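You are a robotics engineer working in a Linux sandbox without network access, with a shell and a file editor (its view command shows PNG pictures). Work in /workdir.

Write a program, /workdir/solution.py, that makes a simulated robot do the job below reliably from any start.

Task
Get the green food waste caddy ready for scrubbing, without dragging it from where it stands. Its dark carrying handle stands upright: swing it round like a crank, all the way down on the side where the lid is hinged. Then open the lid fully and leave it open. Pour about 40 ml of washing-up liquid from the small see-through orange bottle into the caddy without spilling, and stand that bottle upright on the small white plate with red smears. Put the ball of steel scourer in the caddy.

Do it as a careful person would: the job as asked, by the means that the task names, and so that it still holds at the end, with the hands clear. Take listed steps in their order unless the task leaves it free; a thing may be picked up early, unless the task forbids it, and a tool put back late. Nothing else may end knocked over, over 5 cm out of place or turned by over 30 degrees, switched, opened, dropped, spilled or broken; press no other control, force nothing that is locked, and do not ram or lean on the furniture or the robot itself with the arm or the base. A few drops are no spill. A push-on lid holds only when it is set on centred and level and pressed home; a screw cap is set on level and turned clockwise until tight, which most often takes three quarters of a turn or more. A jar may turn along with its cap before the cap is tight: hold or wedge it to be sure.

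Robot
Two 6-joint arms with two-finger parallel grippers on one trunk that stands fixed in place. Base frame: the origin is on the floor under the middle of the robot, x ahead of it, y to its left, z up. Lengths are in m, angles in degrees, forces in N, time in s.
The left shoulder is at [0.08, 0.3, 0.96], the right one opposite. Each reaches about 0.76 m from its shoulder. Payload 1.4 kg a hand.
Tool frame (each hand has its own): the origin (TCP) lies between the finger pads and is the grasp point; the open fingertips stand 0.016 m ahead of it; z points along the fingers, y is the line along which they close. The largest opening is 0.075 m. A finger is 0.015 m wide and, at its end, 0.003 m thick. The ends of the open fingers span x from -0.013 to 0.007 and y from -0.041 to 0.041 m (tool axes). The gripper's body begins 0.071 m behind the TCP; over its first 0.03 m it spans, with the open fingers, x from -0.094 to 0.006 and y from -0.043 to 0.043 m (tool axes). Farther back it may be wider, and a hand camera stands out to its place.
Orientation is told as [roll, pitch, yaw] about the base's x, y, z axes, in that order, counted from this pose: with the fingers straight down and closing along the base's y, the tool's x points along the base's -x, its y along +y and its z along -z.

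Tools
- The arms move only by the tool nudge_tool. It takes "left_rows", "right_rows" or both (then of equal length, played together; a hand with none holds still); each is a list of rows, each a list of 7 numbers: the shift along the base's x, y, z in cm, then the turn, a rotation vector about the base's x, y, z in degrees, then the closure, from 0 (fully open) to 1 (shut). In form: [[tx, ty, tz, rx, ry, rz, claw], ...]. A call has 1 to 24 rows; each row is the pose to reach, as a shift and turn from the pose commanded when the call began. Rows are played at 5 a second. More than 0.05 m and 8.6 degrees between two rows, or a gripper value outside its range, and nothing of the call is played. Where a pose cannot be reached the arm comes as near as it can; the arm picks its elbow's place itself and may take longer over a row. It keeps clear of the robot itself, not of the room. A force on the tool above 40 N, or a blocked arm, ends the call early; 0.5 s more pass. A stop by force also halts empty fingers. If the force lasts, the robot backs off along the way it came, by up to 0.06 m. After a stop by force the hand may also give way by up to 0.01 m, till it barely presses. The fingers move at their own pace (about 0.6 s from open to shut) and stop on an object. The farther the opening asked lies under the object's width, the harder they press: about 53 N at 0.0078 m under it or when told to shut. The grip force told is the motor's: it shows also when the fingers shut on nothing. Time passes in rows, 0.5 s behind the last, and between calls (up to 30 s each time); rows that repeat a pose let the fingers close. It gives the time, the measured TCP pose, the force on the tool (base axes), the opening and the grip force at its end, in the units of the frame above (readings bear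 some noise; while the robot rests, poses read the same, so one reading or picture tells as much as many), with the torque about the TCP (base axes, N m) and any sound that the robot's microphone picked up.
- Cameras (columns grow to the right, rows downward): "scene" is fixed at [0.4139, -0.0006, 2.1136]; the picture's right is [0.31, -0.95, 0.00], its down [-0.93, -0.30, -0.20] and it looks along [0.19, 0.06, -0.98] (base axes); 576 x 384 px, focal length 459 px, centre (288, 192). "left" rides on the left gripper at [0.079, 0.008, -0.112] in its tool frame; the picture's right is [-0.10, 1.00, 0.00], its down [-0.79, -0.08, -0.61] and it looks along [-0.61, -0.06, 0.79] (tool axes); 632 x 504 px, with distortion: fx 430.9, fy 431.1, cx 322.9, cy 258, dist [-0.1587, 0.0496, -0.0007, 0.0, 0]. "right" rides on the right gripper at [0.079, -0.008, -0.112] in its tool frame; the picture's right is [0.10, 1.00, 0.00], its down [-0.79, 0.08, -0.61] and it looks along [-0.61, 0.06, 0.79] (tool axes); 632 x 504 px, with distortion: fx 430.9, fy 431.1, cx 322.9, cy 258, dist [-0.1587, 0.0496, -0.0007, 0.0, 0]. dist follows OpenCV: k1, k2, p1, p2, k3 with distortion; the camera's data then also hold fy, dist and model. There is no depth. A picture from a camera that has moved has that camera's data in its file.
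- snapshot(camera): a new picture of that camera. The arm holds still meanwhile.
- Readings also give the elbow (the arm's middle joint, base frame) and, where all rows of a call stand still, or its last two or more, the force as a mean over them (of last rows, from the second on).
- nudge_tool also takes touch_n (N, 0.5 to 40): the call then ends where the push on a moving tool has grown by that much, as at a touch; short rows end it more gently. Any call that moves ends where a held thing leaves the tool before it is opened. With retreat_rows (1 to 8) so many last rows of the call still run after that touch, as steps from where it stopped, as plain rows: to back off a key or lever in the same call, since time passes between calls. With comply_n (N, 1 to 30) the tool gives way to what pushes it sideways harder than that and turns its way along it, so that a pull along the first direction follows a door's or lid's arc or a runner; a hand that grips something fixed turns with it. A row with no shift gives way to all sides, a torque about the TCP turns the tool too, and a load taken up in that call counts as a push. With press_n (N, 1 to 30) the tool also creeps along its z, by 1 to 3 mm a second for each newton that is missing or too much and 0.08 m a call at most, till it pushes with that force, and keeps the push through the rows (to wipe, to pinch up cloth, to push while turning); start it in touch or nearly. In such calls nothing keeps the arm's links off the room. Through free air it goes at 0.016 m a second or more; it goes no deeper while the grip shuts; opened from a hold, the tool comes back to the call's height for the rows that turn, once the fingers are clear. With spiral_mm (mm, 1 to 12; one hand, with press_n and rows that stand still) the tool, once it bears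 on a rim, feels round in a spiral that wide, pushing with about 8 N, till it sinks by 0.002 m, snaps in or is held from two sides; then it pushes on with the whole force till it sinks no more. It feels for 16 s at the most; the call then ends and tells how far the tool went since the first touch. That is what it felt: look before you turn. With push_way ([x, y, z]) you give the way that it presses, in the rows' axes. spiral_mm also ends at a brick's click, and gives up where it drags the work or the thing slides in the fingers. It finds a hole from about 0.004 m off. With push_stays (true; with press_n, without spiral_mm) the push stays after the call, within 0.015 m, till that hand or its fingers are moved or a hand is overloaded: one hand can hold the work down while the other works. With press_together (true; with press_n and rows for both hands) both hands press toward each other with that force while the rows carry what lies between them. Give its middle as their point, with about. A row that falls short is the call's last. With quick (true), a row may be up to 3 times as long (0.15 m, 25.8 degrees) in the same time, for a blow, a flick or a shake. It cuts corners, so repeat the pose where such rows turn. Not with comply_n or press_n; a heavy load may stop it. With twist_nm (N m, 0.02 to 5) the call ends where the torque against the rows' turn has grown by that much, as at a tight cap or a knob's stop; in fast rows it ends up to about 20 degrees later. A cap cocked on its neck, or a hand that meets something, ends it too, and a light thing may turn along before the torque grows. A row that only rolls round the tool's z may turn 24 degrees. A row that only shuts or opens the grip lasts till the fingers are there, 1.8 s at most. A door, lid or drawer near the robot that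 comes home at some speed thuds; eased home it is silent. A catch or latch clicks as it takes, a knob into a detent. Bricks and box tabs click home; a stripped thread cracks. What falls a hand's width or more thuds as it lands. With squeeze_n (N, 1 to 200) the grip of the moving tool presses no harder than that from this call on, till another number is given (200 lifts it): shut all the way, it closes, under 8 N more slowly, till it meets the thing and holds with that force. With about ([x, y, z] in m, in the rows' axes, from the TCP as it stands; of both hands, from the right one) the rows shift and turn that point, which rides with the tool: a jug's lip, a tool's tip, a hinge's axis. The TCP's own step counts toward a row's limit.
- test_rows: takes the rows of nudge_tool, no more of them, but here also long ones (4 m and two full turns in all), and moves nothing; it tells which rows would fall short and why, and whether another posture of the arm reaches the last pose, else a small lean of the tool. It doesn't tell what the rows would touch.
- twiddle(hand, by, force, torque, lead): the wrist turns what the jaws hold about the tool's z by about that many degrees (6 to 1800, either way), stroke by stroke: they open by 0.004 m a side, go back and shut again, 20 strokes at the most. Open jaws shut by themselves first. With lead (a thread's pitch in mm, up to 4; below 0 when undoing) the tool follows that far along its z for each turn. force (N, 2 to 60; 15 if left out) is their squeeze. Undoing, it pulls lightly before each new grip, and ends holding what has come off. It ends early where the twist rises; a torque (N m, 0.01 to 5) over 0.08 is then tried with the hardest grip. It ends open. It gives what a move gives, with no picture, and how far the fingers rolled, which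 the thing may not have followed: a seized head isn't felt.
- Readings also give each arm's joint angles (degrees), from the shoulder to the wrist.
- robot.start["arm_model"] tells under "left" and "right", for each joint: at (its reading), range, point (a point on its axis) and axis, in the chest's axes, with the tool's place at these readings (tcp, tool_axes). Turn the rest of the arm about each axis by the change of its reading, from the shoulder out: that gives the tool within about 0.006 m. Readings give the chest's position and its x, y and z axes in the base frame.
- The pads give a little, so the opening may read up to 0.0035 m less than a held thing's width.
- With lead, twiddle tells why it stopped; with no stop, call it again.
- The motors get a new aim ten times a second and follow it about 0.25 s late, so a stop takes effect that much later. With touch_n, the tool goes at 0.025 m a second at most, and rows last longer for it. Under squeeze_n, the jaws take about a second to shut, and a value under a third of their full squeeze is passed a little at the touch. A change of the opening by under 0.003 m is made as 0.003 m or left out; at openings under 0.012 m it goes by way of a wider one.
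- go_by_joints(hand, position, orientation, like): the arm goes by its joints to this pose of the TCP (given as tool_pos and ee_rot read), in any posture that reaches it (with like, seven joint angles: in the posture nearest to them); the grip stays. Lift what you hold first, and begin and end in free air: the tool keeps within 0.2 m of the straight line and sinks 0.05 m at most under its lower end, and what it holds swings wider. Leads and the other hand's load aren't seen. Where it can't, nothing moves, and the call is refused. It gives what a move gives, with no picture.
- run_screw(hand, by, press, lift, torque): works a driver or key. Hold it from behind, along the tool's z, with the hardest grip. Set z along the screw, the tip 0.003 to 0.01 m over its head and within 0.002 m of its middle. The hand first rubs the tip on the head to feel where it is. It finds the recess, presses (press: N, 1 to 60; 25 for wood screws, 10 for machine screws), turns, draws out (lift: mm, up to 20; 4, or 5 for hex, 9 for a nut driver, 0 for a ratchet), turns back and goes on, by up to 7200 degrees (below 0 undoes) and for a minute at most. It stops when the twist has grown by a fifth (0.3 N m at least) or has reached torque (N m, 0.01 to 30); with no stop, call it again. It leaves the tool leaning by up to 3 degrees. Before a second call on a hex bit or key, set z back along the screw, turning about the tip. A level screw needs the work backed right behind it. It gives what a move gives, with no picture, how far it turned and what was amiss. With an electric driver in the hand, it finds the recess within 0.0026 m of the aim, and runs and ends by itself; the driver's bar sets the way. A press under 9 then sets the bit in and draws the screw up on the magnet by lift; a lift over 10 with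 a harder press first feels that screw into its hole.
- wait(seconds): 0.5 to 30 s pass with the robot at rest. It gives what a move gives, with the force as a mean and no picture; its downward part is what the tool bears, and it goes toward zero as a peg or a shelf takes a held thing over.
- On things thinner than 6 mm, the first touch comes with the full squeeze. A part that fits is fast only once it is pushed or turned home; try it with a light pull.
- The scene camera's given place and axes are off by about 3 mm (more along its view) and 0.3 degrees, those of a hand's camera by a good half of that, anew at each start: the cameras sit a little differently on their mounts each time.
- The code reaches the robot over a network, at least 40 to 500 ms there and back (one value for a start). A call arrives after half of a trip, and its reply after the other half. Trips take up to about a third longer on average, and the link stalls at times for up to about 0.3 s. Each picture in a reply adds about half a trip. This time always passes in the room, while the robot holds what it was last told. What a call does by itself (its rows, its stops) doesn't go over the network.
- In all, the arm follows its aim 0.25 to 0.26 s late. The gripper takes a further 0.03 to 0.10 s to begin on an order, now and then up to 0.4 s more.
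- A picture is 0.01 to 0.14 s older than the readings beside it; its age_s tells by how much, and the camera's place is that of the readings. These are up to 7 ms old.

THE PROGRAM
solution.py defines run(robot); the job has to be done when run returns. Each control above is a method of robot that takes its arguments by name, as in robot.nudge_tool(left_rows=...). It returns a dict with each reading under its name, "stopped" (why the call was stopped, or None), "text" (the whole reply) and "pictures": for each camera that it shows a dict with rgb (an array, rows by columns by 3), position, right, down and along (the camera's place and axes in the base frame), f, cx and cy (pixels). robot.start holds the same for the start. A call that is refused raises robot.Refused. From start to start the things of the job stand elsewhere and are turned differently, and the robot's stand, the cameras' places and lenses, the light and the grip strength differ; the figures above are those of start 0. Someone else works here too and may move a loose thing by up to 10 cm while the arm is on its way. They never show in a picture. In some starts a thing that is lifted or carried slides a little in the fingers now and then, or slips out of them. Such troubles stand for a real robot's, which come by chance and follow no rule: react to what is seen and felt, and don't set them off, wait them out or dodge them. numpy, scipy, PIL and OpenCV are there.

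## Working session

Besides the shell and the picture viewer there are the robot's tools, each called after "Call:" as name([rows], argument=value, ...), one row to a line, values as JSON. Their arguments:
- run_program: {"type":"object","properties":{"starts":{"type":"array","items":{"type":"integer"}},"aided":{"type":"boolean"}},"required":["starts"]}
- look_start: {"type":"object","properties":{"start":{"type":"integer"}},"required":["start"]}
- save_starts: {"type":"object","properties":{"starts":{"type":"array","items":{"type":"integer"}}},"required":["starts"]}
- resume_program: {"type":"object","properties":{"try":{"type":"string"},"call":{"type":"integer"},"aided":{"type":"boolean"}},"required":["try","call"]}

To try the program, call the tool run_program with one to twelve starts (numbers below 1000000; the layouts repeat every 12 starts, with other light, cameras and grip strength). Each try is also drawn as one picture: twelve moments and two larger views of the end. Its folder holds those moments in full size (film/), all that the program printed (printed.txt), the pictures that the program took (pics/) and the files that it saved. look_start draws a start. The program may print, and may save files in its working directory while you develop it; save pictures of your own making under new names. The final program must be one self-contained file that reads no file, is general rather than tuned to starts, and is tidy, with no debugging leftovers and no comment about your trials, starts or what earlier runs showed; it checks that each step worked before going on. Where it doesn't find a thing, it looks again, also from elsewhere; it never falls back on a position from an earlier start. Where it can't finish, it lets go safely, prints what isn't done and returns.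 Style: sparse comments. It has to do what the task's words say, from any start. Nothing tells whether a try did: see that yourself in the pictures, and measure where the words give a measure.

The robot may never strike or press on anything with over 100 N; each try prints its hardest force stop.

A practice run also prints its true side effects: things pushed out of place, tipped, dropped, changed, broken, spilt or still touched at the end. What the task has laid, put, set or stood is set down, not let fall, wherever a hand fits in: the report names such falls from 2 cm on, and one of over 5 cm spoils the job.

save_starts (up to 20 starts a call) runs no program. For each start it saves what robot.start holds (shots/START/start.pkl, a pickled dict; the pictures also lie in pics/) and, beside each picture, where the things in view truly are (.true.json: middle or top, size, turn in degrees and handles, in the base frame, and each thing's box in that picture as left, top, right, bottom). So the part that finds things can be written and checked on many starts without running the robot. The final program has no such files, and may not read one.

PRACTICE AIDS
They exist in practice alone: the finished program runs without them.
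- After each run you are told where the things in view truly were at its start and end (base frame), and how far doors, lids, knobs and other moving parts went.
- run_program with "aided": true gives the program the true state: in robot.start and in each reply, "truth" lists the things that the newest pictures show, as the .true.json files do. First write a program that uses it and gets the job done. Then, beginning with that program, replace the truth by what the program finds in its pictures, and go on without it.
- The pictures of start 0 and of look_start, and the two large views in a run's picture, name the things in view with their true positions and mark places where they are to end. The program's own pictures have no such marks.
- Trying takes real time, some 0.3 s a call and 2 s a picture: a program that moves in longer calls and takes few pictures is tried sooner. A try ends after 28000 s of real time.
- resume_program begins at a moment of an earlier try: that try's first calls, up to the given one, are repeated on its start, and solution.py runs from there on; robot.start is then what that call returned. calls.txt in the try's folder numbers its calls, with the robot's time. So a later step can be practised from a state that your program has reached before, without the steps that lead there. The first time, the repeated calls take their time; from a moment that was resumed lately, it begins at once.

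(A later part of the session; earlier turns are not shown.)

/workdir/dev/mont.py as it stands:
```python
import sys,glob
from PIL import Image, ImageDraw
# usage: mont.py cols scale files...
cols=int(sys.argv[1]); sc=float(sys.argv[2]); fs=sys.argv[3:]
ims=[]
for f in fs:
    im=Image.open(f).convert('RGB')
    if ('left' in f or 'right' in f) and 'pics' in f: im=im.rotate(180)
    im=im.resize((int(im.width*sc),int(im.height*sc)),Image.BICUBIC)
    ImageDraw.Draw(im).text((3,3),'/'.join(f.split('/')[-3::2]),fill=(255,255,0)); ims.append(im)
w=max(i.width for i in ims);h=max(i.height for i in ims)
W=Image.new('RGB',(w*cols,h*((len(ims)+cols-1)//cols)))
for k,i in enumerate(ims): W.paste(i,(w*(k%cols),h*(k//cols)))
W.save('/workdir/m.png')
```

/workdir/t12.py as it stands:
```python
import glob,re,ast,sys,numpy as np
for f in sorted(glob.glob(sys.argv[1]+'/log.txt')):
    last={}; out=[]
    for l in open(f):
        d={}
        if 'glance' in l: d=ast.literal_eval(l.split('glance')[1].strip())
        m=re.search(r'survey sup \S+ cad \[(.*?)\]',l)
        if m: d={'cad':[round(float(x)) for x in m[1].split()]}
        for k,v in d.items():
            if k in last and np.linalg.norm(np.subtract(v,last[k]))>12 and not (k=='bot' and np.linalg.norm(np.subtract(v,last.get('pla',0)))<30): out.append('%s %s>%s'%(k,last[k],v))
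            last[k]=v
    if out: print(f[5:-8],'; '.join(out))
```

```bash
cd /workdir && cat src/e_rig.py src/f_eye.py
```

```text
# ---------------------------------------------------------------- motion

ARM_DOUBT = np.diag(np.square([0.5, 0.6, 0.8, 2.6, 1.5, 2.3, 0.005, 0.005, 0.002]))
POSE_DOUBT = np.diag(np.square([0.004, 0.004, 0.004, 0.9, 0.9, 0.9]))
GIVE = np.array([26, 26, 26, 215, 215, 1300])
BOTTLE_WEIGHT = 3.4


class Rig:
    """Moves the hands to true poses.

    A hand lies off its reading by the `bias` of its joints, learnt from pictures, and by a `local` rest that holds for
    the place where it is; `slack` is how it trails its command.
    """

    def __init__(self, robot):
        self.robot, self.now = robot, robot.start
        self.world = World()
        self.cmd = {hand: self.read(hand) for hand in SIDE}
        self.claw = {hand: 0.0 for hand in SIDE}
        self.bias = {hand: np.zeros(9) for hand in SIDE}
        self.doubt = {hand: ARM_DOUBT for hand in SIDE}
        self.local = {hand: np.zeros(6) for hand in SIDE}
        self.slack = {hand: np.zeros(6) for hand in SIDE}
        self.push = {hand: np.zeros(3) for hand in SIDE}
        self.mount, self.holds = {}, {}
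        self.parked, self.sighted = set(), set()

    def read(self, hand):
        R = Rot.from_euler("xyz", self.now[hand + "_ee_rot"], degrees=True).as_matrix() @ np.diag([-1.0, 1, -1])
        return np.array(self.now[hand + "_tool_pos"], float), R

    def error(self, hand, p, R):
        return levers(hand, p, R) @ self.bias[hand] + self.local[hand]

    def true_pose(self, hand, p, R):
        error = self.error(hand, p, R)
        return p + error[:3], spin(error[3:]) @ R

    def pose(self, hand):
        return self.true_pose(hand, *self.read(hand))

    def gap(self, hand):
        return float(self.now[hand + "_finger_gap"])

    def grasps(self, hand):
        return self.claw[hand] == 1 and self.gap(hand) > 0.012

    def balls(self, hand):
        if hand in self.holds:
            return self.holds[hand].balls(hand)
        return (scourer_balls if self.grasps(hand) else hand_balls)(hand, self.gap(hand))

    def wait(self, seconds):
        self.now = self.robot.wait(seconds=float(np.clip(seconds, 0.5, 30)))

    def picture(self, camera):
        pic = self.robot.snapshot(camera=camera)["pictures"][camera]
        if camera == "scene":
            return View(pic)
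        if camera not in self.mount:
            self.mount[camera] = mount_of(hand_view(pic, camera, self.gap(camera), 0, lambda *pose: pose), self.gap(camera))
        return hand_view(pic, camera, self.gap(camera), self.mount[camera], lambda *pose: self.true_pose(camera, *pose))

    def pose_doubt(self, hand):
        L = levers(hand, *self.read(hand))
        return L @ self.doubt[hand] @ L.T + POSE_DOUBT

    def correct(self, hand, view, fit):
        """Takes a fit of something whose place is known as a measure of where the hand truly is."""
        (p, R), (p0, R0) = view.tool, view.read
        turn = spin(-fit.x[3:6])
        error = np.r_[p - turn @ fit.x[:3] - p0, rotvec(turn @ R @ R0.T)]
        L = levers(hand, p0, R0)
        if hand not in self.sighted:
            gain = self.doubt[hand] @ L.T @ np.linalg.inv(L @ self.doubt[hand] @ L.T + POSE_DOUBT + fit.doubt[:6, :6])
            self.bias[hand] = self.bias[hand] + gain @ (error - L @ self.bias[hand])
            self.doubt[hand] = 0.95 * (self.doubt[hand] - gain @ L @ self.doubt[hand]) + 0.05 * ARM_DOUBT
            self.sighted.add(hand)
        self.local[hand] = error - L @ self.bias[hand]

    def sag(self, hand, p, R):
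        """How the joints give under the bottle's weight, or the push that the hand is to exert."""
        L = levers(hand, p, R)[:, :6]
        return -L @ (GIVE * ((self.push[hand] + BOTTLE_WEIGHT * UP * (hand in self.holds)) @ L[:3]))

    def command_for(self, hand, p, R):
        """The command for a true pose; if that is out of reach, the hand leans about its fingertips, or swivels a bottle about its lip."""
        error = self.error(hand, p, R)
        off = self.slack[hand] - self.sag(hand, p, R) - self.error(hand, p - error[:3], spin(-error[3:]) @ R)
        p, R = p + off[:3], spin(off[3:]) @ R
        if reach(hand, p, R)[0] > 0.7:
            return p, R
        point, steps = (self.holds[hand].lip, [0.0015] * 3 + [0.2, 0.2, 1]) if hand in self.holds else (0.016 * UP, [0.0003] * 3 + [1] * 3)
        tries = np.random.default_rng(0).normal(size=(3000, 6)) * np.linspace(0.1, 8, 3000)[:, None]
        Rs = spin(tries[:, 3:] * steps[3:]) @ R
        ps = p + (R - Rs) @ point + tries[:, :3] * steps[:3]
        k = np.argmin(np.linalg.norm(tries, axis=1) + 30 * np.maximum(0.7 - reach(hand, ps, Rs)[0], 0))
        return ps[k], Rs[k]

    def play(self, rows, **options):
        """Plays commanded poses; False if the robot stopped early. It then commands the pose of that moment, which a load sinks below."""
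        for first in range(0, len(next(iter(rows.values()))), 24):
            args = {}
            for hand, poses in rows.items():
                p0, R0 = self.cmd[hand]
                part = poses[first:first + 24]
                args[hand + "_rows"] = [[*map(float, 100 * (p - p0)), *map(float, rotvec(R @ R0.T)), self.claw[hand]] for p, R in part]
                self.cmd[hand] = part[-1]
            self.now = self.robot.nudge_tool(**args, **options)
            if self.now["stopped"] or "out of reach" in self.now["text"]:
                for hand in rows:
                    p, R = self.read(hand)
                    sag = self.sag(hand, p, R) * (hand in self.holds and self.grasps(hand) and "touch_n" not in options)
                    self.cmd[hand], self.slack[hand] = (p - sag[:3], spin(-sag[3:]) @ R), np.zeros(6)
                return False
        return True

    def follow(self, paths, step=0.02, turn=6.0, **options):
        """Takes the hands through true poses, in rows of at most `step` m and `turn` degrees."""
        goals = {hand: [self.cmd[hand]] + [self.command_for(hand, p, R) for p, R in poses] for hand, poses in paths.items()}
        legs = {hand: np.array([np.r_[b[0] - a[0], rotvec(b[1] @ a[1].T)] for a, b in zip(g, g[1:])]) for hand, g in goals.items()}
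        effort = np.max([np.maximum(np.linalg.norm(d[:, :3], axis=1) / step, np.linalg.norm(d[:, 3:], axis=1) / turn) for d in legs.values()], 0)
        done = np.r_[0, np.cumsum(effort + 1e-6)]
        at = np.interp(np.linspace(0, done[-1], int(done[-1]) + 2)[1:], done, np.arange(len(done)))
        leg = np.minimum(at.astype(int), len(effort) - 1)
        self.parked -= set(paths)
        return self.play({hand: [(goals[hand][k][0] + f * legs[hand][k, :3], spin(f * legs[hand][k, 3:]) @ goals[hand][k][1])
                                 for k, f in zip(leg, at - leg)] for hand in paths}, **options)

    def move(self, paths, **options):
        if not self.follow(paths, **options):
            raise Failed("a move was stopped: %s" % (self.now["stopped"] or "out of reach"))

    def settle(self, goals, point=(0, 0, 0.016), within=0.001, tries=3):
        """Takes up the slack till a point of each hand is where it should be; hands that press together share their miss along the push."""
        for _ in range(tries):
            poses, late = {hand: self.pose(hand) for hand in goals}, {}
            misses = {hand: p - poses[hand][0] + (R - poses[hand][1]) @ point for hand, (p, R) in goals.items()}
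            for hand, (p, R) in goals.items():
                way, turn = unit(self.push[hand]), rotvec(R @ poses[hand][1].T)
                miss = misses[hand] + (np.mean(list(misses.values()), 0) - misses[hand]) @ way * way
                turn = turn * 0.7 * (np.linalg.norm(turn) > 2 and not way.any())
                if np.linalg.norm(miss) > within or turn.any():
                    self.slack[hand] += np.r_[np.clip(miss, -0.012, 0.012), np.clip(turn, -3, 3)]
                    self.slack[hand] = np.clip(self.slack[hand], -np.repeat([0.03, 6], 3), np.repeat([0.03, 6], 3))
                    late[hand] = [(p, R)]
            if not late:
                return
            self.move(late, step=0.01)

    def goto(self, hand, pose, step=0.015, **options):
        self.move({hand: [pose]}, step=step)
        self.settle({hand: pose}, **options)

    def grip(self, hand, gap, force=None):
        self.claw[hand] = float(1 - gap / OPEN)
        self.play({hand: [self.cmd[hand]] * 3}, **({"squeeze_n": force} if force else {}))

    def mind_arms(self):
        for hand in SIDE:
            p, R = self.pose(hand)
            _, elbow, wrist, joint, _ = reach(hand, p, R)
            self.world.arms[hand] = np.array([[*(p - 0.015 * R[:, 2]), 0.045], [*(p + R @ [-0.044, 0, -0.08]), 0.085], [*(p + R @ LENS), 0.025],
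                                              [*joint, 0.08], [*wrist, 0.06], [*(wrist + elbow) / 2, 0.07]])

    def travel(self, hand, goal):
        self.mind_arms()
        balls, hold = self.balls(hand), self.holds.get(hand)
        p, R = self.pose(hand)
        if self.world.lack(hand, p[None, None], R[None, None], balls, want=0.02)[0, 0] > 1:
            self.move({hand: escape_plan(self.world, hand, p, R, balls).poses()}, step=0.012)
        start = self.pose(hand)
        path = route(self.world, hand, start, goal, balls, hold)
        carried = self.slack[hand] - self.local[hand]
        self.local[hand], self.slack[hand] = np.zeros(6), np.zeros(6)
        self.sighted.discard(hand)
        fade = np.linspace(1, 0, len(path))[:, None] ** 2 * carried
        self.move({hand: [(p + off[:3], spin(off[3:]) @ R) for (p, R), off in zip(path, fade)]}, step=0.022 if hold else 0.035, turn=5.0 if hold else 7.0)

    def rest_pose(self, hand):
        if hand in self.holds:
            return self.holds[hand].tool(np.array([0.38, 0.42 * SIDE[hand], 1.05]), spin(15 * SIDE[hand] * UP))
        return np.array([0.24, 0.3 * SIDE[hand], 1.13]), aim([-25 * SIDE[hand], 47, 0])

    def park(self, *hands):
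        for hand in hands:
            if hand not in self.parked:
                self.travel(hand, self.rest_pose(hand))
                self.parked.add(hand)
        self.mind_arms()

    def rise(self):
        """Up from beside the counter's edge to the rest poses."""
        paths = {}
        for hand in SIDE:
            x, y, z = self.read(hand)[0]
            paths[hand] = [(np.array([min(x, 0.29), y, max(z, 1.0)]), aim([0, 85, 0])), self.rest_pose(hand)]
        self.move(paths, step=0.03, turn=7.0)
        self.parked = set(SIDE)
        self.mind_arms()


# ---------------------------------------------------------------- keeping track of things

FINDERS = {"plate": find_plate, "bottle": find_bottle, "scourer": find_scourer, "canister": find_canister}
STATES = [(0, 0), (22, 0), (-22, 0), (-HANDLE_DOWN, 0), (HANDLE_DOWN, 0), (HANDLE_DOWN, 72), (HANDLE_DOWN, 90), (HANDLE_DOWN, LID_OPEN)]
PLATE_WELL = 0.007 * UP


class Watcher(Rig):
    def __init__(self, robot):
        super().__init__(robot)
        self.unseen, self.windows, self.was_green = set(FINDERS), {}, None

    def sight(self, hand, view, shape, pose, owns, spread, firm=True):
        """Lays a shape onto a picture of the hand's camera, None if it isn't there; a thing that stands firm corrects the hand's pose."""
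        if hand in self.holds:
            hold, (p, R) = self.holds[hand], view.tool
            view.covers.append(p + (hold.foot + np.vstack([ROUND * 0.036, ROUND * 0.036 + 0.12 * UP]) @ hold.axes.T) @ R.T)
        fresh = hand not in self.sighted
        doubt = block_diag(self.pose_doubt(hand) if fresh else POSE_DOUBT, np.diag(np.square(spread) + 1e-14))
        shifts = [doubt[:, :3] @ way / np.sqrt(way @ doubt[:3, :3] @ way) for way in view.R.T[:2]]
        trials = [(COARSE, 0.0), ((48, 36) + COARSE, 0.0), (FINE, 0.0)] + [(COARSE, k * shift) for k in (1.3, -1.3) for shift in shifts]
        fit = None
        for sigmas, guess in trials if fresh else [(FINE, 0.0), (COARSE, 0.0)]:
            fit = best(filter(None, [fit] + [Fit(view, shape, pose, doubt, sigmas, own, view.tool[0], guess=guess) for own in owns]))
            if fit.support > 0.62:
                break
        if fit.support > (0.42 if fresh else 0.34) and fit.hits.sum() > 20 and fit.surprise < 7:
            if firm:
                self.correct(hand, view, fit)
            return fit

    def sight_caddy(self, hand, handle=1.0, lid=0.0, needed=False):
        """`handle` and `lid` are how far each may be off its supposed angle."""
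        world = self.world
        fit = self.sight(hand, self.picture(hand), caddy_shape, (world.origin, world.axes), [(world.handle, world.lid)], (handle, lid))
        if needed and not fit:
            raise Failed("the caddy is not where it was")
        return fit

    def check_lid(self, hand, lid):
        """The lid must have come along with the hand to that angle, and the caddy must not."""
        world = self.world
        owns = [(world.handle, guess) for guess in (lid, 0, LID_OPEN)]
        fit = self.sight(hand, self.picture(hand), caddy_shape, (world.origin, world.axes), owns, (1, 6), firm=False)
        world.lid = fit.own[1] if fit else lid
        if (world.lid < 2 or np.linalg.norm(fit.x[:2]) > 0.012) if fit else lid < 60:
            raise Failed("the lid did not come along")

    def sight_bottle(self, hand, needed=True):
        view, at = self.picture(hand), self.world.things["bottle"]
        fit = self.sight(hand, view, bottle_seen(view, at), (at, np.eye(3)), [[0.075]], [0.02])
        if needed and not fit:
            raise Failed("the bottle is not where it was")
        return fit

    def check_caddy(self):
        """An arm only hides green: if there is any where the last survey saw none, the caddy has moved."""
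        scene = self.picture("scene")
        fresh = np.argwhere(green_mask(scene, 0.16) > self.was_green)[:, ::-1]
        far = 0.24 * scene.f / np.linalg.norm(self.world.origin - scene.at)
        if (np.linalg.norm(fresh - scene.pixels(self.world.origin + 0.15 * UP), axis=1) < far).sum() > 40:
            raise Failed("the caddy is not where it was")

    def approach(self, hand, pose, lid=0.0):
        """Brings a hand before the caddy and makes sure that it still stands there."""
        self.travel(hand, pose)
        if not self.sight_caddy(hand, lid=lid):
            self.check_caddy()

    def lookouts(self, target):
        """Pictures of a place from the free hands, first from where they rest, then from nearer."""
        hands = [hand for hand in SIDE if not self.grasps(hand)]
        for hand in hands:
            self.park(hand)
            yield self.picture(hand)
        for hand in hands:
            plan = view_plan(self.world, hand, target, 0.3)
            if plan.lack < 1:
                self.travel(hand, plan.poses()[0])
                view = self.picture(hand)
                self.park(hand)
                yield view

    def locate_caddy(self, scene):
        world = self.world

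        def state(p, R):
            return best(Fit(scene, caddy_shape, (p, R), [0.005, 0.005, 0, 0, 0, 2, 6, 6], DISTANT, own, p) for own in STATES)

        fit = None if world.origin is None else state(world.origin, world.axes)
        if not fit or fit.support < 0.6:
            states = [(world.handle, world.lid)] + ([(HANDLE_DOWN, 0), (HANDLE_DOWN, LID_OPEN)] if fit else [])
            ways = find_caddy(scene, states)
            for view in () if ways else self.lookouts(np.array([0.58, 0.03, TOP + 0.1])):
                ways = find_caddy(view, states)
                if ways:
                    break
            if not ways:
                raise Failed("the caddy is not to be seen")
            margin = ways[0].evidence - ways[1].evidence
            if world.origin is None:
                world.origin, world.axes = ways[0].p, ways[0].R
            for view in self.lookouts(ways[0].p + 0.15 * UP) if margin < 7 else ():
                a, b = (Fit(view, way.shape, (way.p, way.R), [0.012] * 3 + [3] * 3, (36,) + COARSE, pivot=view.tool[0]) for way in ways)
                margin += (a.evidence - b.evidence) / 2 * (max(a.support, b.support) > 0.5)
                if abs(margin) > 7:
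                    break
            way = ways[int(margin < 0)]
            fit = best(filter(None, [fit, state(way.p, way.R)]))
        if fit.support < 0.52:
            raise Failed("the caddy is not to be seen standing")
        if np.linalg.norm(fit.p - world.origin) > 0.002 or np.linalg.norm(rotvec(fit.R @ world.axes.T)) > 1:
            world.origin, world.axes = fit.p, fit.R
        world.handle, world.lid = np.clip(fit.own, [-HANDLE_DOWN, 0], [HANDLE_DOWN, LID_OPEN]) * (np.abs(fit.own) > 12)

    def spy(self, name, view, *where):
        """Looks for a loose thing outside the caddy and notes its place."""
        world = self.world
        view.solids = [] if world.origin is None else [world.place(np.vstack(BODY))]
        at = FINDERS[name](view, *where)
        view.solids = []
        if at is not None:
            on_plate = name == "bottle" and np.linalg.norm(at - world.things.get("plate", 0)) < 0.08
            world.things[name] = at + on_plate * PLATE_WELL
        return at is not None

    def glance(self):
        """Notes where the scene camera shows the loose things, and which it doesn't show."""
        scene = self.picture("scene")
        self.unseen = {name for name in FINDERS if name == "bottle" and self.holds or not self.spy(name, scene, *self.windows.get(name, ()))}
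        return scene

    def survey(self):
        self.park(*SIDE)
        world, scene = self.world, self.glance()
        self.was_green = cv2.dilate(green_mask(scene, 0.07), np.ones((5, 5), np.uint8))
        if world.clutter is None:
            world.clutter = world.things.get("bottle")
        self.locate_caddy(scene)
        world.back = max(world.origin[0] + 0.15, -1 if world.clutter is None else world.clutter[0] + 0.1)
        for hand in SIDE:
            if not self.bias[hand].any():
                self.sight_caddy(hand)

    def seek(self, name):
        """Whether a thing is to be seen: if the last survey missed it, the hands look for it."""
        world = self.world
        if name not in self.unseen:
            return True
        target = world.things.get(name, world.origin + [0, 0.22 if name == "scourer" else -0.25, 0])
        return any(self.spy(name, view) for view in self.lookouts(target))

    def locate(self, name):
        if not self.seek(name):
            raise Failed("the %s is not to be seen" % name)
        return self.world.things[name]

    def gauge(self, hand, lean=None):
        """Notes how the bottle sits in the hand; gives how much is in it, and the turn that makes its seeming axes the true ones."""
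        for least in (0.45, 0.45, 0.35):
            view = self.picture(hand)
            fit, (p, R) = held_bottle(view, self.holds[hand], lean), view.tool
            if fit.support > least:
                self.holds[hand], up = Hold((fit.p - p) @ R, R.T @ fit.R, fit.own[0]), upward(*fit.own[1:])
                return volume(fit.own[0], up), spin(np.degrees(np.cross(fit.R @ up, UP)))
            self.wait(3)
        raise Failed("the level in the bottle is not to be seen")
```

```bash
cd /workdir && for s in 108 114; do echo "== $s"; grep -v "glance\|^plans" runs/042_start$s/log.txt | cut -c1-220 | sed -n '1,48p'; done; python t12.py 'runs/042*' | tail -20
```

```text
== 108
#1 t3 l cad ok sup 0.73 n 133 surp 1.3 x [ 0.8  5.5  4.4 -0.7 -0.8  1.3] own [0.4 0. ] sd [4.7 2.6 3.7]
#2 t3 r cad ok sup 0.59 n 96 surp 2.0 x [-12.8   1.4 -11.5  -1.1   4.1   1.3] own [-0.  0.] sd [6.5 5.5 4.6]
#3 t3 survey sup 0.59 cad [692.7 133.6] yaw -38.4 own [-0.  0.]
#4 t13 l cad ok sup 0.85 n 151 surp 1.2 x [-4.4 -1.8  3.9 -0.5  0.2 -0.9] own [-0.2  0. ] sd [1.5 0.9 1. ]
#5 t16 l cad ok sup 0.83 n 180 surp 0.1 x [ 0.1  0.2  0.1 -0.  -0.   0. ] own [-0.1  0. ] sd [1.3 0.6 0.5]
#6 t20 l cad ok sup 0.92 n 213 surp 0.8 x [ 1.6  2.1  0.7 -0.1 -0.2  0. ] own [18.6  0. ] sd [1.2 0.5 0.3]
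#7 t24 l cad ok sup 0.85 n 222 surp 1.6 x [-5.7  2.4 -1.6  0.1 -0.1 -0.1] own [69.7  0. ] sd [1.2 0.4 0.5]
#8 t33 survey sup 0.92 cad [692.7 133.6] yaw -38.4 own [94.2  0.4]
#9 t42 l cad ok sup 0.60 n 67 surp 0.6 x [-2.1 -1.9  1.6 -0.1 -0.3 -0. ] own [94.  0.] sd [3.9 2.7 1.5]
#10 t49 l cad ok sup 0.58 n 110 surp 1.3 x [-0.3  2.1 -0.1 -0.3 -0.2  1. ] own [94.  0.] sd [2.6 2.1 0.7]
#11 t52 l cad ok sup 0.61 n 117 surp 0.7 x [-2.3  1.4  0.4 -0.2  0.2  0.1] own [94.  0.] sd [1.4 1.4 0.5]
#12 t57 l cad ok sup 0.58 n 111 surp 0.4 x [-0.4  1.2  0.7 -0.2  0.1  0.1] own [94.  0.] sd [1.3 1.7 0.6]
#13 t65 l cad ok sup 0.77 n 103 surp 0.3 x [ 0.9 -0.2  0.1 -0.1 -0.   0. ] own [94.   8.3] sd [1.4 2.2 1.7]
#14 t69 l cad ok sup 0.80 n 99 surp 0.6 x [-0.6  1.  -0.6  0.3 -0.2  0.1] own [94.  11.8] sd [1.5 2.6 1.5]
#15 t72 l cad ok sup 0.81 n 127 surp 0.3 x [ 0.2  0.5 -0.5  0.1 -0.1 -0.1] own [94.  32.2] sd [1.2 2.5 1.2]
#16 t76 l cad NO sup 0.32 n 144 surp 1.4 x [ 1.8 -0.3  4.2 -0.2 -0.6  0.1] own [94.  39.7] sd [3.5 2.9 1.9]
Trouble: the lid did not come along
heard t84 thud
#17 t87 survey sup 0.91 cad [686.9 134. ] yaw -41.6 own [94.3  0.4]
#18 t96 l cad ok sup 0.57 n 72 surp 0.4 x [-0.7 -1.1  0.6 -0.3  0.  -0.1] own [94.  0.] sd [3.9 2.6 1.6]
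#19 t103 l cad ok sup 0.58 n 109 surp 0.9 x [ 0.6  2.2  0.2 -0.3 -0.   0.6] own [94.  0.] sd [2.9 2.4 1.1]
#20 t108 l cad ok sup 0.53 n 118 surp 0.7 x [-1.6  1.1 -0.6 -0.4 -0.2 -0. ] own [94.  0.] sd [2.1 1.9 0.7]
#21 t110 l cad ok sup 0.49 n 112 surp 0.3 x [-0.5  0.4  0.3 -0.1  0.  -0.1] own [94.  0.] sd [1.9 2.1 0.9]
#22 t116 l cad ok sup 0.78 n 101 surp 0.5 x [-0.3  0.9  0.1  0.  -0.2  0.1] own [94. 10.] sd [1.4 2.1 1.9]
#23 t121 l cad ok sup 0.79 n 101 surp 0.8 x [-0.8  1.1 -1.1  0.5 -0.   0.2] own [94.  10.9] sd [1.3 2.4 1.6]
#24 t127 l cad ok sup 0.73 n 149 surp 0.4 x [ 0.7  0.6  0.1  0.3 -0.1  0.2] own [94.  31.6] sd [1.3 2.5 1.1]
#25 t132 l cad ok sup 0.90 n 182 surp 0.9 x [-2.5  1.  -0.2  0.2  0.4  0. ] own [94.  44.3] sd [0.8 0.7 0.5]
#26 t136 l cad ok sup 0.98 n 190 surp 1.0 x [-1.6  3.2 -0.8  0.2  0.1  0.1] own [94.  69.9] sd [1.5 1.6 0.6]
#27 t148 survey sup 0.79 cad [686.9 134. ] yaw -41.6 own [ 94.1 106.9]
#28 t156 r bot ok sup 0.78 n 258 surp 3.0 x [16.6  8.3  1.2 -0.8 -0.7 -0.4] own [79.4] sd [1.5 1.4 0.7]
#29 t162 r bot ok sup 0.66 n 342 surp 0.7 x [ 2.2  1.2 -0.2  0.  -0.2  0. ] own [80.4] sd [0.7 0.7 0.3]
#30 t168 r bot ok sup 0.57 n 405 surp 0.8 x [ 0.5 -1.5  0.3  0.3 -0.5 -0. ] own [80.1] sd [0.4 0.4 0.2]
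#31 t188 gauge sup 0.81 tcp [-2.2 -0.2 55.7 21.3] lev 79.2 ml 270.5 tilt 2.0 (thought 0.6) gap 66.9
STOP t201 stopped in row 3 (right hand): the force on the tool changed by as much as was asked; the  []
#32 t205 r bot ok sup 0.81 n 292 surp 0.9 x [-4.1 -0.7 -1.6 -0.6  0.5 -0.1] own [81.4] sd [0.8 1.5 0.6]
#33 t209 survey sup 0.79 cad [686.9 134. ] yaw -41.6 own [ 94.1 106.9]
#34 t218 l bot ok sup 0.84 n 281 surp 1.5 x [-4.4  2.5  3.  -1.   0.1  0.3] own [80.8] sd [0.9 1.6 0.7]
#35 t224 l bot ok sup 0.81 n 331 surp 0.8 x [ 1.8  2.2 -0.1 -0.1 -0.1  0.2] own [80.9] sd [0.6 0.9 0.3]
#36 t227 l bot ok sup 0.76 n 395 surp 0.4 x [ 0.2  0.3  0.3  0.1 -0.2 -0. ] own [81.2] sd [0.4 0.4 0.2]
#37 t241 gauge sup 0.84 tcp [ 1.7 -0.5 63.1 20.7] lev 79.2 ml 270.4 tilt 1.0 (thought 2.3) gap 67.1
#38 t250 l cad NO sup 0.38 n 126 surp 0.6 x [ 1.5  1.9  1.3 -0.2  0.1  0.1] own [ 94.  106.9] sd [4.1 1.6 1.8]
#39 t256 gauge sup 0.83 tcp [ 1.9 -0.6 63.  20.8] lev 81.8 ml 273.4 tilt 50.5 (thought 50.8) gap 67.1
#40 t273 gauge sup 0.81 tcp [ 1.9 -0.6 63.  20.9] lev 77.3 ml 259.7 tilt 50.8 (thought 51.0) gap 67.1
round: model 16.6 got 13.7 ml 273.4 brim 74.6 late 1.0 slid 0.1 poured 13.7 course 76.6/1.1 79.0/1.1 79.6/1.1 79.6/1.2 79.6/0.8
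#41 t292 gauge sup 0.84 tcp [ 1.8 -0.5 63.  20.9] lev 71.3 ml 241.0 tilt 50.8 (thought 51.0) gap 67.1
round: model 19.1 got 18.6 ml 259.7 brim 76.0 late 0.6 slid 0.1 poured 32.3 course 78.6/1.1 81.0/1.1 81.4/1.1 81.4/1.1 81.4/0.8
#42 t309 gauge sup 0.83 tcp [ 1.8 -0.6 63.  20.8] lev 69.1 ml 233.9 tilt 51.0 (thought 51.2) gap 67.1
round: model 7.5 got 7.2 ml 241.0 brim 77.8 late 0.5 slid 0.1 poured 39.5 course 78.1/1.1 80.4/1.0 81.0/1.3 81.0/1.1 81.0/0.8
== 114
#1 t3 l cad ok sup 0.70 n 141 surp 1.7 x [ 3.6  6.3 -3.   1.1  1.   2.3] own [0.3 0. ] sd [4.7 3.  4. ]
#2 t3 r cad ok sup 0.81 n 136 surp 0.9 x [ 3.1  3.1 -0.  -0.4 -0.9  1.4] own [-0.  0.] sd [6.  5.3 3.8]
#3 t3 survey sup 0.81 cad [625.5  -9.1] yaw -53.9 own [-0.  0.]
#4 t12 l cad ok sup 0.89 n 166 surp 1.9 x [ 3.1 -7.6  7.8 -1.4  0.1  0.1] own [0.1 0. ] sd [1.2 1.1 1.1]
#5 t15 l cad ok sup 0.89 n 207 surp 0.4 x [ 0.  -0.3  0.7 -0.2 -0.1  0. ] own [0.1 0. ] sd [0.6 0.6 0.5]
#6 t18 l cad ok sup 0.88 n 193 surp 0.9 x [ 3.2  0.2  1.2 -0.  -0.2  0.1] own [19.1  0. ] sd [1.3 0.6 0.5]
#7 t22 l cad ok sup 0.81 n 193 surp 0.5 x [ 0.6 -1.   0.1 -0.   0.1  0.3] own [71.1  0. ] sd [1.6 0.8 0.9]
#8 t30 survey sup 0.92 cad [625.5  -9.1] yaw -53.9 own [93.5  0.6]
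#9 t40 l cad ok sup 0.55 n 78 surp 1.4 x [ 0.3 -2.4  5.4 -1.5  0.2 -0.2] own [93.5  0. ] sd [3.7 3.4 1.5]
#10 t46 l cad ok sup 0.62 n 107 surp 0.6 x [ 1.2  1.4 -0.3  0.1 -0.   0.3] own [93.5  0. ] sd [2.3 2.9 0.9]
#11 t50 l cad ok sup 0.75 n 117 surp 0.6 x [-1.5  0.1  0.8  0.4  0.1  0.1] own [93.5  0. ] sd [0.9 1.5 0.6]
#12 t53 l cad ok sup 0.77 n 110 surp 0.4 x [ 0.6  1.   0.3  0.1 -0.1  0.2] own [93.5  0. ] sd [1.  1.8 0.7]
#13 t61 l cad ok sup 0.79 n 102 surp 1.4 x [ 0.8  0.3  0.5 -0.2 -0.1  0. ] own [93.5  8.4] sd [0.9 2.3 1.8]
#14 t63 l cad ok sup 0.81 n 96 surp 0.6 x [-0.1  0.9 -0.1  0.1 -0.3 -0.2] own [93.5 12.1] sd [1.1 2.7 1.7]
#15 t68 l cad ok sup 0.77 n 105 surp 2.1 x [ 5.7  4.1 -1.7 -0.6  0.  -0.6] own [93.5 30.5] sd [1.8 2.7 1.9]
#16 t73 l cad NO sup 0.27 n 125 surp 2.6 x [ 6.6  3.2  4.2  0.3 -1.3  0.3] own [93.5 44.9] sd [2.4 3.2 1.8]
Trouble: the lid did not come along
heard t79 thud
#17 t83 survey sup 0.91 cad [626.1 -16.9] yaw -48.5 own [93.7 -0.8]
#18 t93 l cad ok sup 0.56 n 80 surp 0.9 x [ 1.1 -1.1  2.4 -0.9  0.4 -0.1] own [93.7  0. ] sd [3.8 2.9 1.7]
#19 t99 l cad ok sup 0.51 n 114 surp 0.7 x [ 0.2  1.7 -0.2  0.2 -0.2  0.4] own [93.7  0. ] sd [2.7 2.6 1.1]
#20 t104 l cad ok sup 0.65 n 121 surp 1.1 x [-0.4 -0.3  1.2  0.4  0.2  0.8] own [93.7  0. ] sd [1.9 2.2 0.7]
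#21 t108 l cad ok sup 0.73 n 109 surp 0.4 x [-0.7  0.  -0.4  0.3 -0.1  0.1] own [93.7  0. ] sd [1.2 1.7 1. ]
#22 t117 l cad ok sup 0.90 n 103 surp 1.6 x [ 0.2 -0.4  0.5 -0.1  0.2  0.1] own [93.7  9.4] sd [1.1 2.1 2. ]
#23 t120 l cad ok sup 0.77 n 96 surp 0.4 x [ 0.1  0.6 -0.1  0.2 -0.1 -0.2] own [93.7 11.3] sd [1.2 2.4 1.8]
#24 t124 l cad ok sup 0.81 n 118 surp 1.0 x [ 0.1 -0.  -0.3  0.1  0.1 -0.8] own [93.7 34.2] sd [1.  2.3 1.5]
#25 t128 l cad ok sup 0.87 n 134 surp 0.4 x [ 0.8 -0.5 -0.6  0.1 -0.1 -0.2] own [93.7 43.7] sd [0.9 1.8 0.9]
#26 t133 l cad ok sup 0.70 n 182 surp 1.4 x [-0.9 -3.9 -2.  -0.2 -0.2 -0.6] own [93.5 70.1] sd [1.5 2.1 0.5]
#27 t142 survey sup 0.77 cad [626.1 -16.9] yaw -48.5 own [ 92.1 107.6]
#28 t150 r bot ok sup 0.72 n 241 surp 1.6 x [ 7.2  3.  -0.4 -0.8 -1.   0.1] own [86.2] sd [1.5 2.  1.2]
#29 t153 r bot NO sup 0.52 n 31 surp 0.4 x [ 0.6 -1.3 -1.8 -0.2  0.2 -0.1] own [75.] sd [5.2 2.  1.9]
#30 t158 r bot ok sup 0.68 n 131 surp 1.4 x [ 4.9 -2.3 -1.  -1.2  0.4 -0. ] own [87.7] sd [2.4 1.4 1.4]
#31 t163 r bot ok sup 0.71 n 297 surp 1.8 x [ 3.8 -2.9  3.3  0.2  0.7 -0.1] own [86.] sd [0.5 0.6 0.5]
#32 t196 r bot ok sup 0.62 n 74 surp 0.7 x [ 1.8  2.7 -1.2 -0.2  0.1  0.3] own [75.] sd [3.1 1.9 2. ]
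#33 t199 survey sup 0.76 cad [626.1 -16.9] yaw -48.5 own [ 92.  107.6]
#34 t207 r bot ok sup 0.80 n 268 surp 1.7 x [ 7.1 -1.7 -1.1 -0.2  0.5 -0.2] own [86.8] sd [0.8 1.8 0.7]
#35 t210 r bot ok sup 0.75 n 336 surp 1.0 x [ 1.6 -2.5  0.3 -0.  -0.2 -0.2] own [87.2] sd [0.4 0.9 0.3]
#36 t214 r bot ok sup 0.65 n 391 surp 0.4 x [-0.7 -0.2  0.   0.  -0.3  0. ] own [75.6] sd [0.3 0.4 0.1]
#37 t227 gauge sup 0.83 tcp [-0.3 -0.1 60.3 21.1] lev 86.3 ml 295.1 tilt 1.0 (thought 1.6) gap 66.1
#38 t237 r cad ok sup 0.43 n 163 surp 1.4 x [ 0.8 -5.8  0.  -0.3 -0.4  0.5] own [ 92.4 107.6] sd [1.7 1.2 1.3]
#39 t242 gauge sup 0.70 tcp [-0.1  0.3 60.2 21. ] lev 89.8 ml 298.8 tilt 46.0 (thought 47.7) gap 66.1
#40 t260 gauge sup 0.70 tcp [ 0.1  0.4 60.2 20.9] lev 83.6 ml 280.7 tilt 46.4 (thought 48.1) gap 66.1
round: model 14.9 got 18.1 ml 298.8 brim 71.6 late 1.0 slid 0.2 poured 18.1 course 73.8/0.9 76.1/1.0 76.4/1.0 77.2/0.9 77.2/0.6
#41 t278 gauge sup 0.69 tcp [ 0.1  0.4 60.2 20.9] lev 77.9 ml 263.1 tilt 46.7 (thought 48.4) gap 66.1
round: model 17.1 got 17.6 ml 280.7 brim 73.8 late 1.5 slid 0.1 poured 35.7 course 75.8/1.0 78.4/1.0 78.8/0.9 78.8/1.0 78.8/0.9 78.8/0.6
#42 t295 gauge sup 0.69 tcp [ 0.2  0.4 60.2 21. ] lev 76.4 ml 258.5 tilt 46.7 (thought 48.3) gap 66.1
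round: model 4.5 got 4.6 ml 263.1 brim 75.6 late 1.6 slid 0.1 poured 40.3 course 75.0/0.9 77.3/1.0 78.1/0.9 78.1/1.0 78.1/0.9 78.1/0.6
#43 t307 gauge sup 0.85 tcp [-0.  -0.1 60.3 21. ] lev 74.5 ml 254.2 tilt 0.4 (thought 1.0) gap 66.1
042_start108 bot [640, -157]>[599, -114]
042_start110 bot [657, -204]>[560, -106]
042_start114 bot [805, -252]>[540, -124]
```

```bash
cd /workdir && cat dev/dbg.py; ls runs/042_start108 | head -80 | tr '\n' ' '
```

```text
from PIL import Image
import time
np.set_printoptions(suppress=True, precision=1, linewidth=220)
MM = np.array([1e3, 1e3, 1e3, 1, 1, 1])
_n = [0]
def save_fit(view, fit, tag):
    im = (255 * (np.clip(view.img, 0, 255) / 255) ** .7).astype(np.uint8)
    if fit is not None and hasattr(fit, "px"):
        for a, k in zip(fit.px, fit.hits): cv2.circle(im, tuple(int(q) for q in np.round(a)), 1, (255, 0, 0) if k > .3 else (0, 0, 255), -1)
    _n[0] += 1
    Image.fromarray(im[::-1, ::-1] if view.covers else im).save("fit%03d_%s.jpg" % (_n[0], tag), quality=88)
_best = best
_last = [None, None]
def best(fits):
    f = _best(fits); _last[0] = f; return f
_pic = Rig.picture
def picture(self, camera):
    _last[1] = _pic(self, camera); return _last[1]
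Rig.picture = picture
_sight = Watcher.sight
def sight(self, hand, view, shape, *a, **k):
    if shape is not caddy_shape: shape.__name__ = "bot"
    r = _sight(self, hand, view, shape, *a, **k); f = _last[0]; save_fit(_last[1], f, hand[0] + shape.__name__[:3])
    print("#%d t%.0f %s %s %s sup %.2f n %d surp %.1f x %s own %s sd %s" % (_n[0], self.now["time_s"], hand[0], shape.__name__[:3], "ok" if r else "NO", f.support, len(f.hits), f.surprise, f.x[:6] * MM, f.own * (1e3 if len(f.own) == 1 else 1), 1e3 * np.sqrt(np.diag(f.doubt))[:3]))
    return r
Watcher.sight = sight
_held = [None]; _hb = held_bottle
def held_bottle(*a):
    _held[0] = _hb(*a); return _held[0]
_gauge = Watcher.gauge
def gauge(self, hand, lean=None):
    try: return _gauge(self, hand, lean)
    finally:
        f = _held[0]; save_fit(_last[1], f, hand[0] + "gau")
        print("#%d t%.0f gauge sup %.2f tcp %s lev %.1f ml %.1f tilt %.1f (thought %.1f) gap %.1f" % (_n[0], self.now["time_s"], f.support, np.r_[1e3 * (f.pivot - f.p) @ f.R, np.degrees(np.arcsin(-f.R[:, 2] @ _last[1].tool[1][:, 2]))], 1e3 * f.own[0], volume(f.own[0], upward(*f.own[1:])), angle(upward(*f.own[1:]), UP), angle(f.R[:, 2], UP), 1e3 * self.gap(hand)))
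Watcher.gauge = gauge
_glance = Watcher.glance
def glance(self):
    r = _glance(self)
    print("  glance", {k[:3]: (1e3 * v[:2]).round().astype(int).tolist() for k, v in self.world.things.items() if k not in self.unseen})
    return r
Watcher.glance = glance
_survey = Watcher.survey
def survey(self, *a):
    try: _survey(self, *a)
    finally:
        w = self.world; f = _last[0]; save_fit(_last[1], f, "scene")
        print("#%d t%.0f survey sup %.2f cad %s yaw %.1f own %s" % (_n[0], self.now["time_s"], f.support, 1e3 * w.origin[:2], rotvec(w.axes)[2], f.own))
Watcher.survey = survey
_cheap = cheapest
def cheapest(plans):
    p = _cheap(plans); return p
_init = Plan.__init__
def init(self, world, hand, way, *a, **k):
    _init(self, world, hand, way, *a, **k); self.name = way.__qualname__.split(".")[0]
    PLANS.append("%s %s %.2f" % (self.name[:-5], hand[0], self.lack))
PLANS = []
Plan.__init__ = init
_travel = Rig.travel
def travel(self, hand, *a, **k):
    if PLANS: print("plans:", "; ".join(PLANS)); PLANS.clear()
    _travel(self, hand, *a, **k)
Rig.travel = travel
_play = Rig.play
def play(self, rows, **o):
    r = _play(self, rows, **o)
    if not r: print("STOP t%.0f" % self.now["time_s"], (self.now["stopped"] or "")[:90], [l for l in self.now["text"].split("\n") if "reach" in l])
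    if self.now.get("heard"): print("heard t%.0f" % self.now["time_s"], self.now["heard"])
    return r
Rig.play = play

import builtins
_log = open("log.txt", "w")
_short = []
def print(*a):
    line = " ".join(str(x) for x in a); _log.write(line + "\n"); _log.flush()
    if line.startswith(("Trouble", "Not done", "About")): builtins.print(line)

import pickle, os
_tally = Job.tally
def tally(self, hand, lean=None):
    t, late = self.tipped, self.late
    r = _tally(self, hand, lean)
    if t: print("round: model %.1f got %.1f ml %.1f brim %.1f late %.1f slid %.1f poured %.1f" % (outflow(t[0], t[2]), t[0] - r[0], t[0], brim_tilt(t[0]), late, 1e3 * np.linalg.norm(self.holds[hand].lip - t[1]), self.poured), "course " + " ".join("%.1f/%.1f" % c for c in t[2]))
    return r
Job.tally = tally
class Spy:
    def __init__(self, robot, job): self.r, self.job, self.n, self.states = robot, job, 0, {}; self.start, self.Refused = robot.start, robot.Refused
    def __getattr__(self, name):
        def call(**k):
            d = {a: b for a, b in self.job.__dict__.items() if a not in ("robot", "now", "world", "holds", "was_green")}
            self.states[self.n + 1] = pickle.dumps((d, self.job.world.__dict__, {h: (v.foot, v.axes, v.level) for h, v in self.job.holds.items()}))
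            r = getattr(self.r, name)(**k); self.n += 1
            if name != "snapshot":
                hs = [h for h in SIDE if h + "_rows" in k]
                _calls.write("%d %.1f %s %s\n" % (self.n, r["time_s"], name, " ".join("%s n%d cmd %s %s read %s %s F %s gap %.1f" % (h[0], len(k[h + "_rows"]), (1e3 * self.job.cmd[h][0]).round(), angles_of(self.job.cmd[h][1]), (1e3 * np.array(r[h + "_tool_pos"])).round(), angles_of(Rot.from_euler("xyz", r[h + "_ee_rot"], degrees=True).as_matrix() @ np.diag([-1.0, 1, -1])), r[h + "_contact_force"], 1e3 * r[h + "_finger_gap"]) for h in hs)))
            else:
                _calls.write("%d snap %s #%d\n" % (self.n, k["camera"], _n[0] + 1))
                for t in r.get("truth") or []:
                    if "caddy" in t["name"]: _calls.write("   true %s %s\n" % (t["name"][:16], {a: b for a, b in t.items() if a not in ("name", "box", "size", "handles")}))
            _calls.flush()
            return r
        return call
_calls = open("moves.txt", "w")
_jinit = Job.__init__
JOBS = []
def jinit(self, robot):
    _jinit(self, robot); self.robot = Spy(robot, self); JOBS.append(self)
Job.__init__ = jinit
def resume(robot, run, call):
    j = Job(robot); j.robot.n = call
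    d, w, h = pickle.loads(pickle.load(open("/workdir/runs/%s/states.pkl" % run, "rb"))[call + 1 if RESUME_NEXT else call])
    cmd = pickle.loads(pickle.load(open("/workdir/runs/%s/states.pkl" % run, "rb"))[call])[0]
    j.__dict__.update(d); j.cmd, j.claw = cmd["cmd"], cmd["claw"]; j.world.__dict__.update(w); j.holds = {k: Hold(*v) for k, v in h.items()}
    j.was_green = np.ones((384, 576), np.uint8)
    return j
RESUME_NEXT = False
main = run
def run(robot):
    try: main(robot)
    finally: pickle.dump(JOBS[-1].robot.states, open("states.pkl", "wb"))
calls.txt film film.png fit001_lcad.jpg fit002_rcad.jpg fit003_scene.jpg fit004_lcad.jpg fit005_lcad.jpg fit006_lcad.jpg fit007_lcad.jpg fit008_scene.jpg fit009_lcad.jpg fit010_lcad.jpg fit011_lcad.jpg fit012_lcad.jpg fit013_lcad.jpg fit014_lcad.jpg fit015_lcad.jpg fit016_lcad.jpg fit017_scene.jpg fit018_lcad.jpg fit019_lcad.jpg fit020_lcad.jpg fit021_lcad.jpg fit022_lcad.jpg fit023_lcad.jpg fit024_lcad.jpg fit025_lcad.jpg fit026_lcad.jpg fit027_scene.jpg fit028_rbot.jpg fit029_rbot.jpg fit030_rbot.jpg fit031_rgau.jpg fit032_rbot.jpg fit033_scene.jpg fit034_lbot.jpg fit035_lbot.jpg fit036_lbot.jpg fit037_lgau.jpg fit038_lcad.jpg fit039_lgau.jpg fit040_lgau.jpg fit041_lgau.jpg fit042_lgau.jpg fit043_lgau.jpg fit044_lbot.jpg fit045_scene.jpg fit046_lcad.jpg fit047_scene.jpg log.txt moves.txt pics printed.txt solution.py states.pkl 
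```

```bash
cd /workdir && python dev/mont.py 3 0.8 runs/042_start108/fit01[456]_lcad.jpg runs/042_start114/fit01[456]_lcad.jpg && for s in 108 114; do echo == $s; grep -n "snap left #1[2-6]$" runs/042_start$s/moves.txt | head -1; awk '/snap left #12$/,/snap left #16$/' runs/042_start$s/moves.txt | cut -c1-200; done
```

```text
== 108
36:36 snap left #12
36 snap left #12
37 58.9 nudge_tool l n1 cmd [ 631.   92. 1103.] [-13.3   3.8  67.6] read [ 632.   90. 1098.] [-13.3   4.1  67.8] F [-0.6, -0.2, -0.7] gap 75.0
38 59.9 nudge_tool l n1 cmd [ 630.   93. 1105.] [-13.3   3.8  67.6] read [ 632.   91. 1098.] [-13.3   4.4  67.9] F [2.3, -1.1, -2.4] gap 75.0
39 61.1 nudge_tool l n1 cmd [ 629.   93. 1109.] [-13.3   3.8  67.6] read [ 631.   91. 1100.] [-13.3   4.4  67.9] F [0.4, 0.0, -1.9] gap 75.0
40 62.2 nudge_tool l n1 cmd [ 629.   92. 1110.] [-13.3   3.8  67.6] read [ 631.   91. 1100.] [-13.3   4.4  67.9] F [1.1, -1.1, -1.2] gap 75.0
41 63.9 nudge_tool l n4 cmd [ 630.   94. 1137.] [-13.3   3.8  67.7] read [ 631.   91. 1119.] [-13.3   5.8  68.3] F [-0.6, 0.3, -4.2] gap 75.0
42 64.9 nudge_tool l n1 cmd [ 632.   94. 1146.] [-13.2   2.5  67.2] read [ 632.   92. 1128.] [-13.6   4.8  67.9] F [-0.7, -0.2, -2.5] gap 75.0
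43 snap left #13
44 67.8 nudge_tool l n6 cmd [ 637.  101. 1150.] [-13.2   2.   67.1] read [ 639.   97. 1137.] [-13.2   4.2  67.5] F [5.5, -2.9, 0.1] gap 75.0
45 68.9 nudge_tool l n1 cmd [ 635.  105. 1144.] [-13.2   2.   67.1] read [ 638.  100. 1132.] [-13.2   3.9  67.4] F [9.4, -5.8, 2.1] gap 75.0
46 snap left #14
47 72.0 nudge_tool l n7 cmd [ 643.  121. 1191.] [-13.   -3.   65.9] read [ 646.  118. 1176.] [-13.2  -1.   66.3] F [5.8, -3.4, -0.4] gap 75.0
48 snap left #15
49 75.1 nudge_tool l n7 cmd [ 656.  140. 1203.] [-12.9  -5.5  65.3] read [ 658.  132. 1195.] [-14.   -4.6  65.4] F [7.8, -3.8, 2.8] gap 75.0
50 76.2 nudge_tool l n1 cmd [ 655.  144. 1198.] [-12.9  -5.5  65.3] read [ 658.  137. 1191.] [-14.1  -4.6  65.4] F [6.7, -3.6, 1.9] gap 75.0
51 snap left #16
== 114
36:36 snap left #12
36 snap left #12
37 54.1 nudge_tool l n1 cmd [ 565.  -37. 1099.] [-23.5   6.   69. ] read [ 563.  -38. 1098.] [-23.8   5.7  68.7] F [-2.4, 0.6, -2.1] gap 75.0
38 55.0 nudge_tool l n1 cmd [ 565.  -37. 1100.] [-23.5   6.   69. ] read [ 563.  -38. 1098.] [-23.8   5.7  68.7] F [-1.6, 1.4, -0.8] gap 75.0
39 56.0 nudge_tool l n1 cmd [ 564.  -37. 1101.] [-23.5   6.   69. ] read [ 563.  -38. 1098.] [-23.7   5.8  68.7] F [-2.0, 1.1, -1.0] gap 75.0
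40 56.9 nudge_tool l n1 cmd [ 564.  -37. 1102.] [-23.5   6.   69. ] read [ 563.  -38. 1097.] [-23.7   6.1  68.8] F [-2.1, 2.3, -2.5] gap 75.0
41 58.5 nudge_tool l n4 cmd [ 565.  -36. 1129.] [-23.5   6.   69. ] read [ 565.  -39. 1114.] [-23.6   7.5  69.3] F [-2.2, 2.1, -2.8] gap 75.0
42 59.6 nudge_tool l n2 cmd [ 565.  -35. 1141.] [-23.5   6.   69. ] read [ 566.  -40. 1124.] [-23.6   7.7  69.4] F [-0.2, 0.0, -3.3] gap 75.0
43 60.6 nudge_tool l n1 cmd [ 564.  -34. 1144.] [-23.5   6.   69. ] read [ 565.  -38. 1127.] [-23.6   7.7  69.4] F [0.4, -0.9, -3.2] gap 75.0
44 snap left #13
45 63.2 nudge_tool l n6 cmd [ 571.  -28. 1147.] [-23.6   6.   70. ] read [ 572.  -35. 1133.] [-24.1   7.7  70.1] F [5.4, -5.8, 1.3] gap 75.0
46 snap left #14
47 66.0 nudge_tool l n7 cmd [ 583.  -23. 1195.] [-25.1   5.8  80.4] read [ 582.  -26. 1188.] [-25.3   6.6  80.1] F [-2.0, 1.3, -3.3] gap 75.0
48 67.1 nudge_tool l n2 cmd [ 585.  -24. 1185.] [-25.1   5.8  80.4] read [ 583.  -26. 1187.] [-25.4   6.   79.9] F [1.0, -2.0, 2.7] gap 75.0
49 68.1 nudge_tool l n1 cmd [ 585.  -24. 1176.] [-25.1   5.8  80.4] read [ 583.  -27. 1176.] [-25.5   6.2  80. ] F [1.9, -2.6, 2.2] gap 75.0
50 snap left #15
51 70.8 nudge_tool l n7 cmd [ 603.  -13. 1189.] [-25.8   5.8  85.7] read [ 603.  -19. 1178.] [-26.5   6.9  85.6] F [9.5, -8.7, 4.6] gap 75.0
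52 71.9 nudge_tool l n2 cmd [ 601.   -9. 1201.] [-25.8   5.8  85.7] read [ 601.  -17. 1183.] [-26.6   7.3  85.7] F [0.4, -1.3, -2.6] gap 75.0
53 72.9 nudge_tool l n1 cmd [ 602.   -7. 1209.] [-25.8   5.8  85.7] read [ 602.  -15. 1197.] [-26.5   6.7  85.5] F [-0.6, -0.2, -3.0] gap 75.0
54 snap left #16
```

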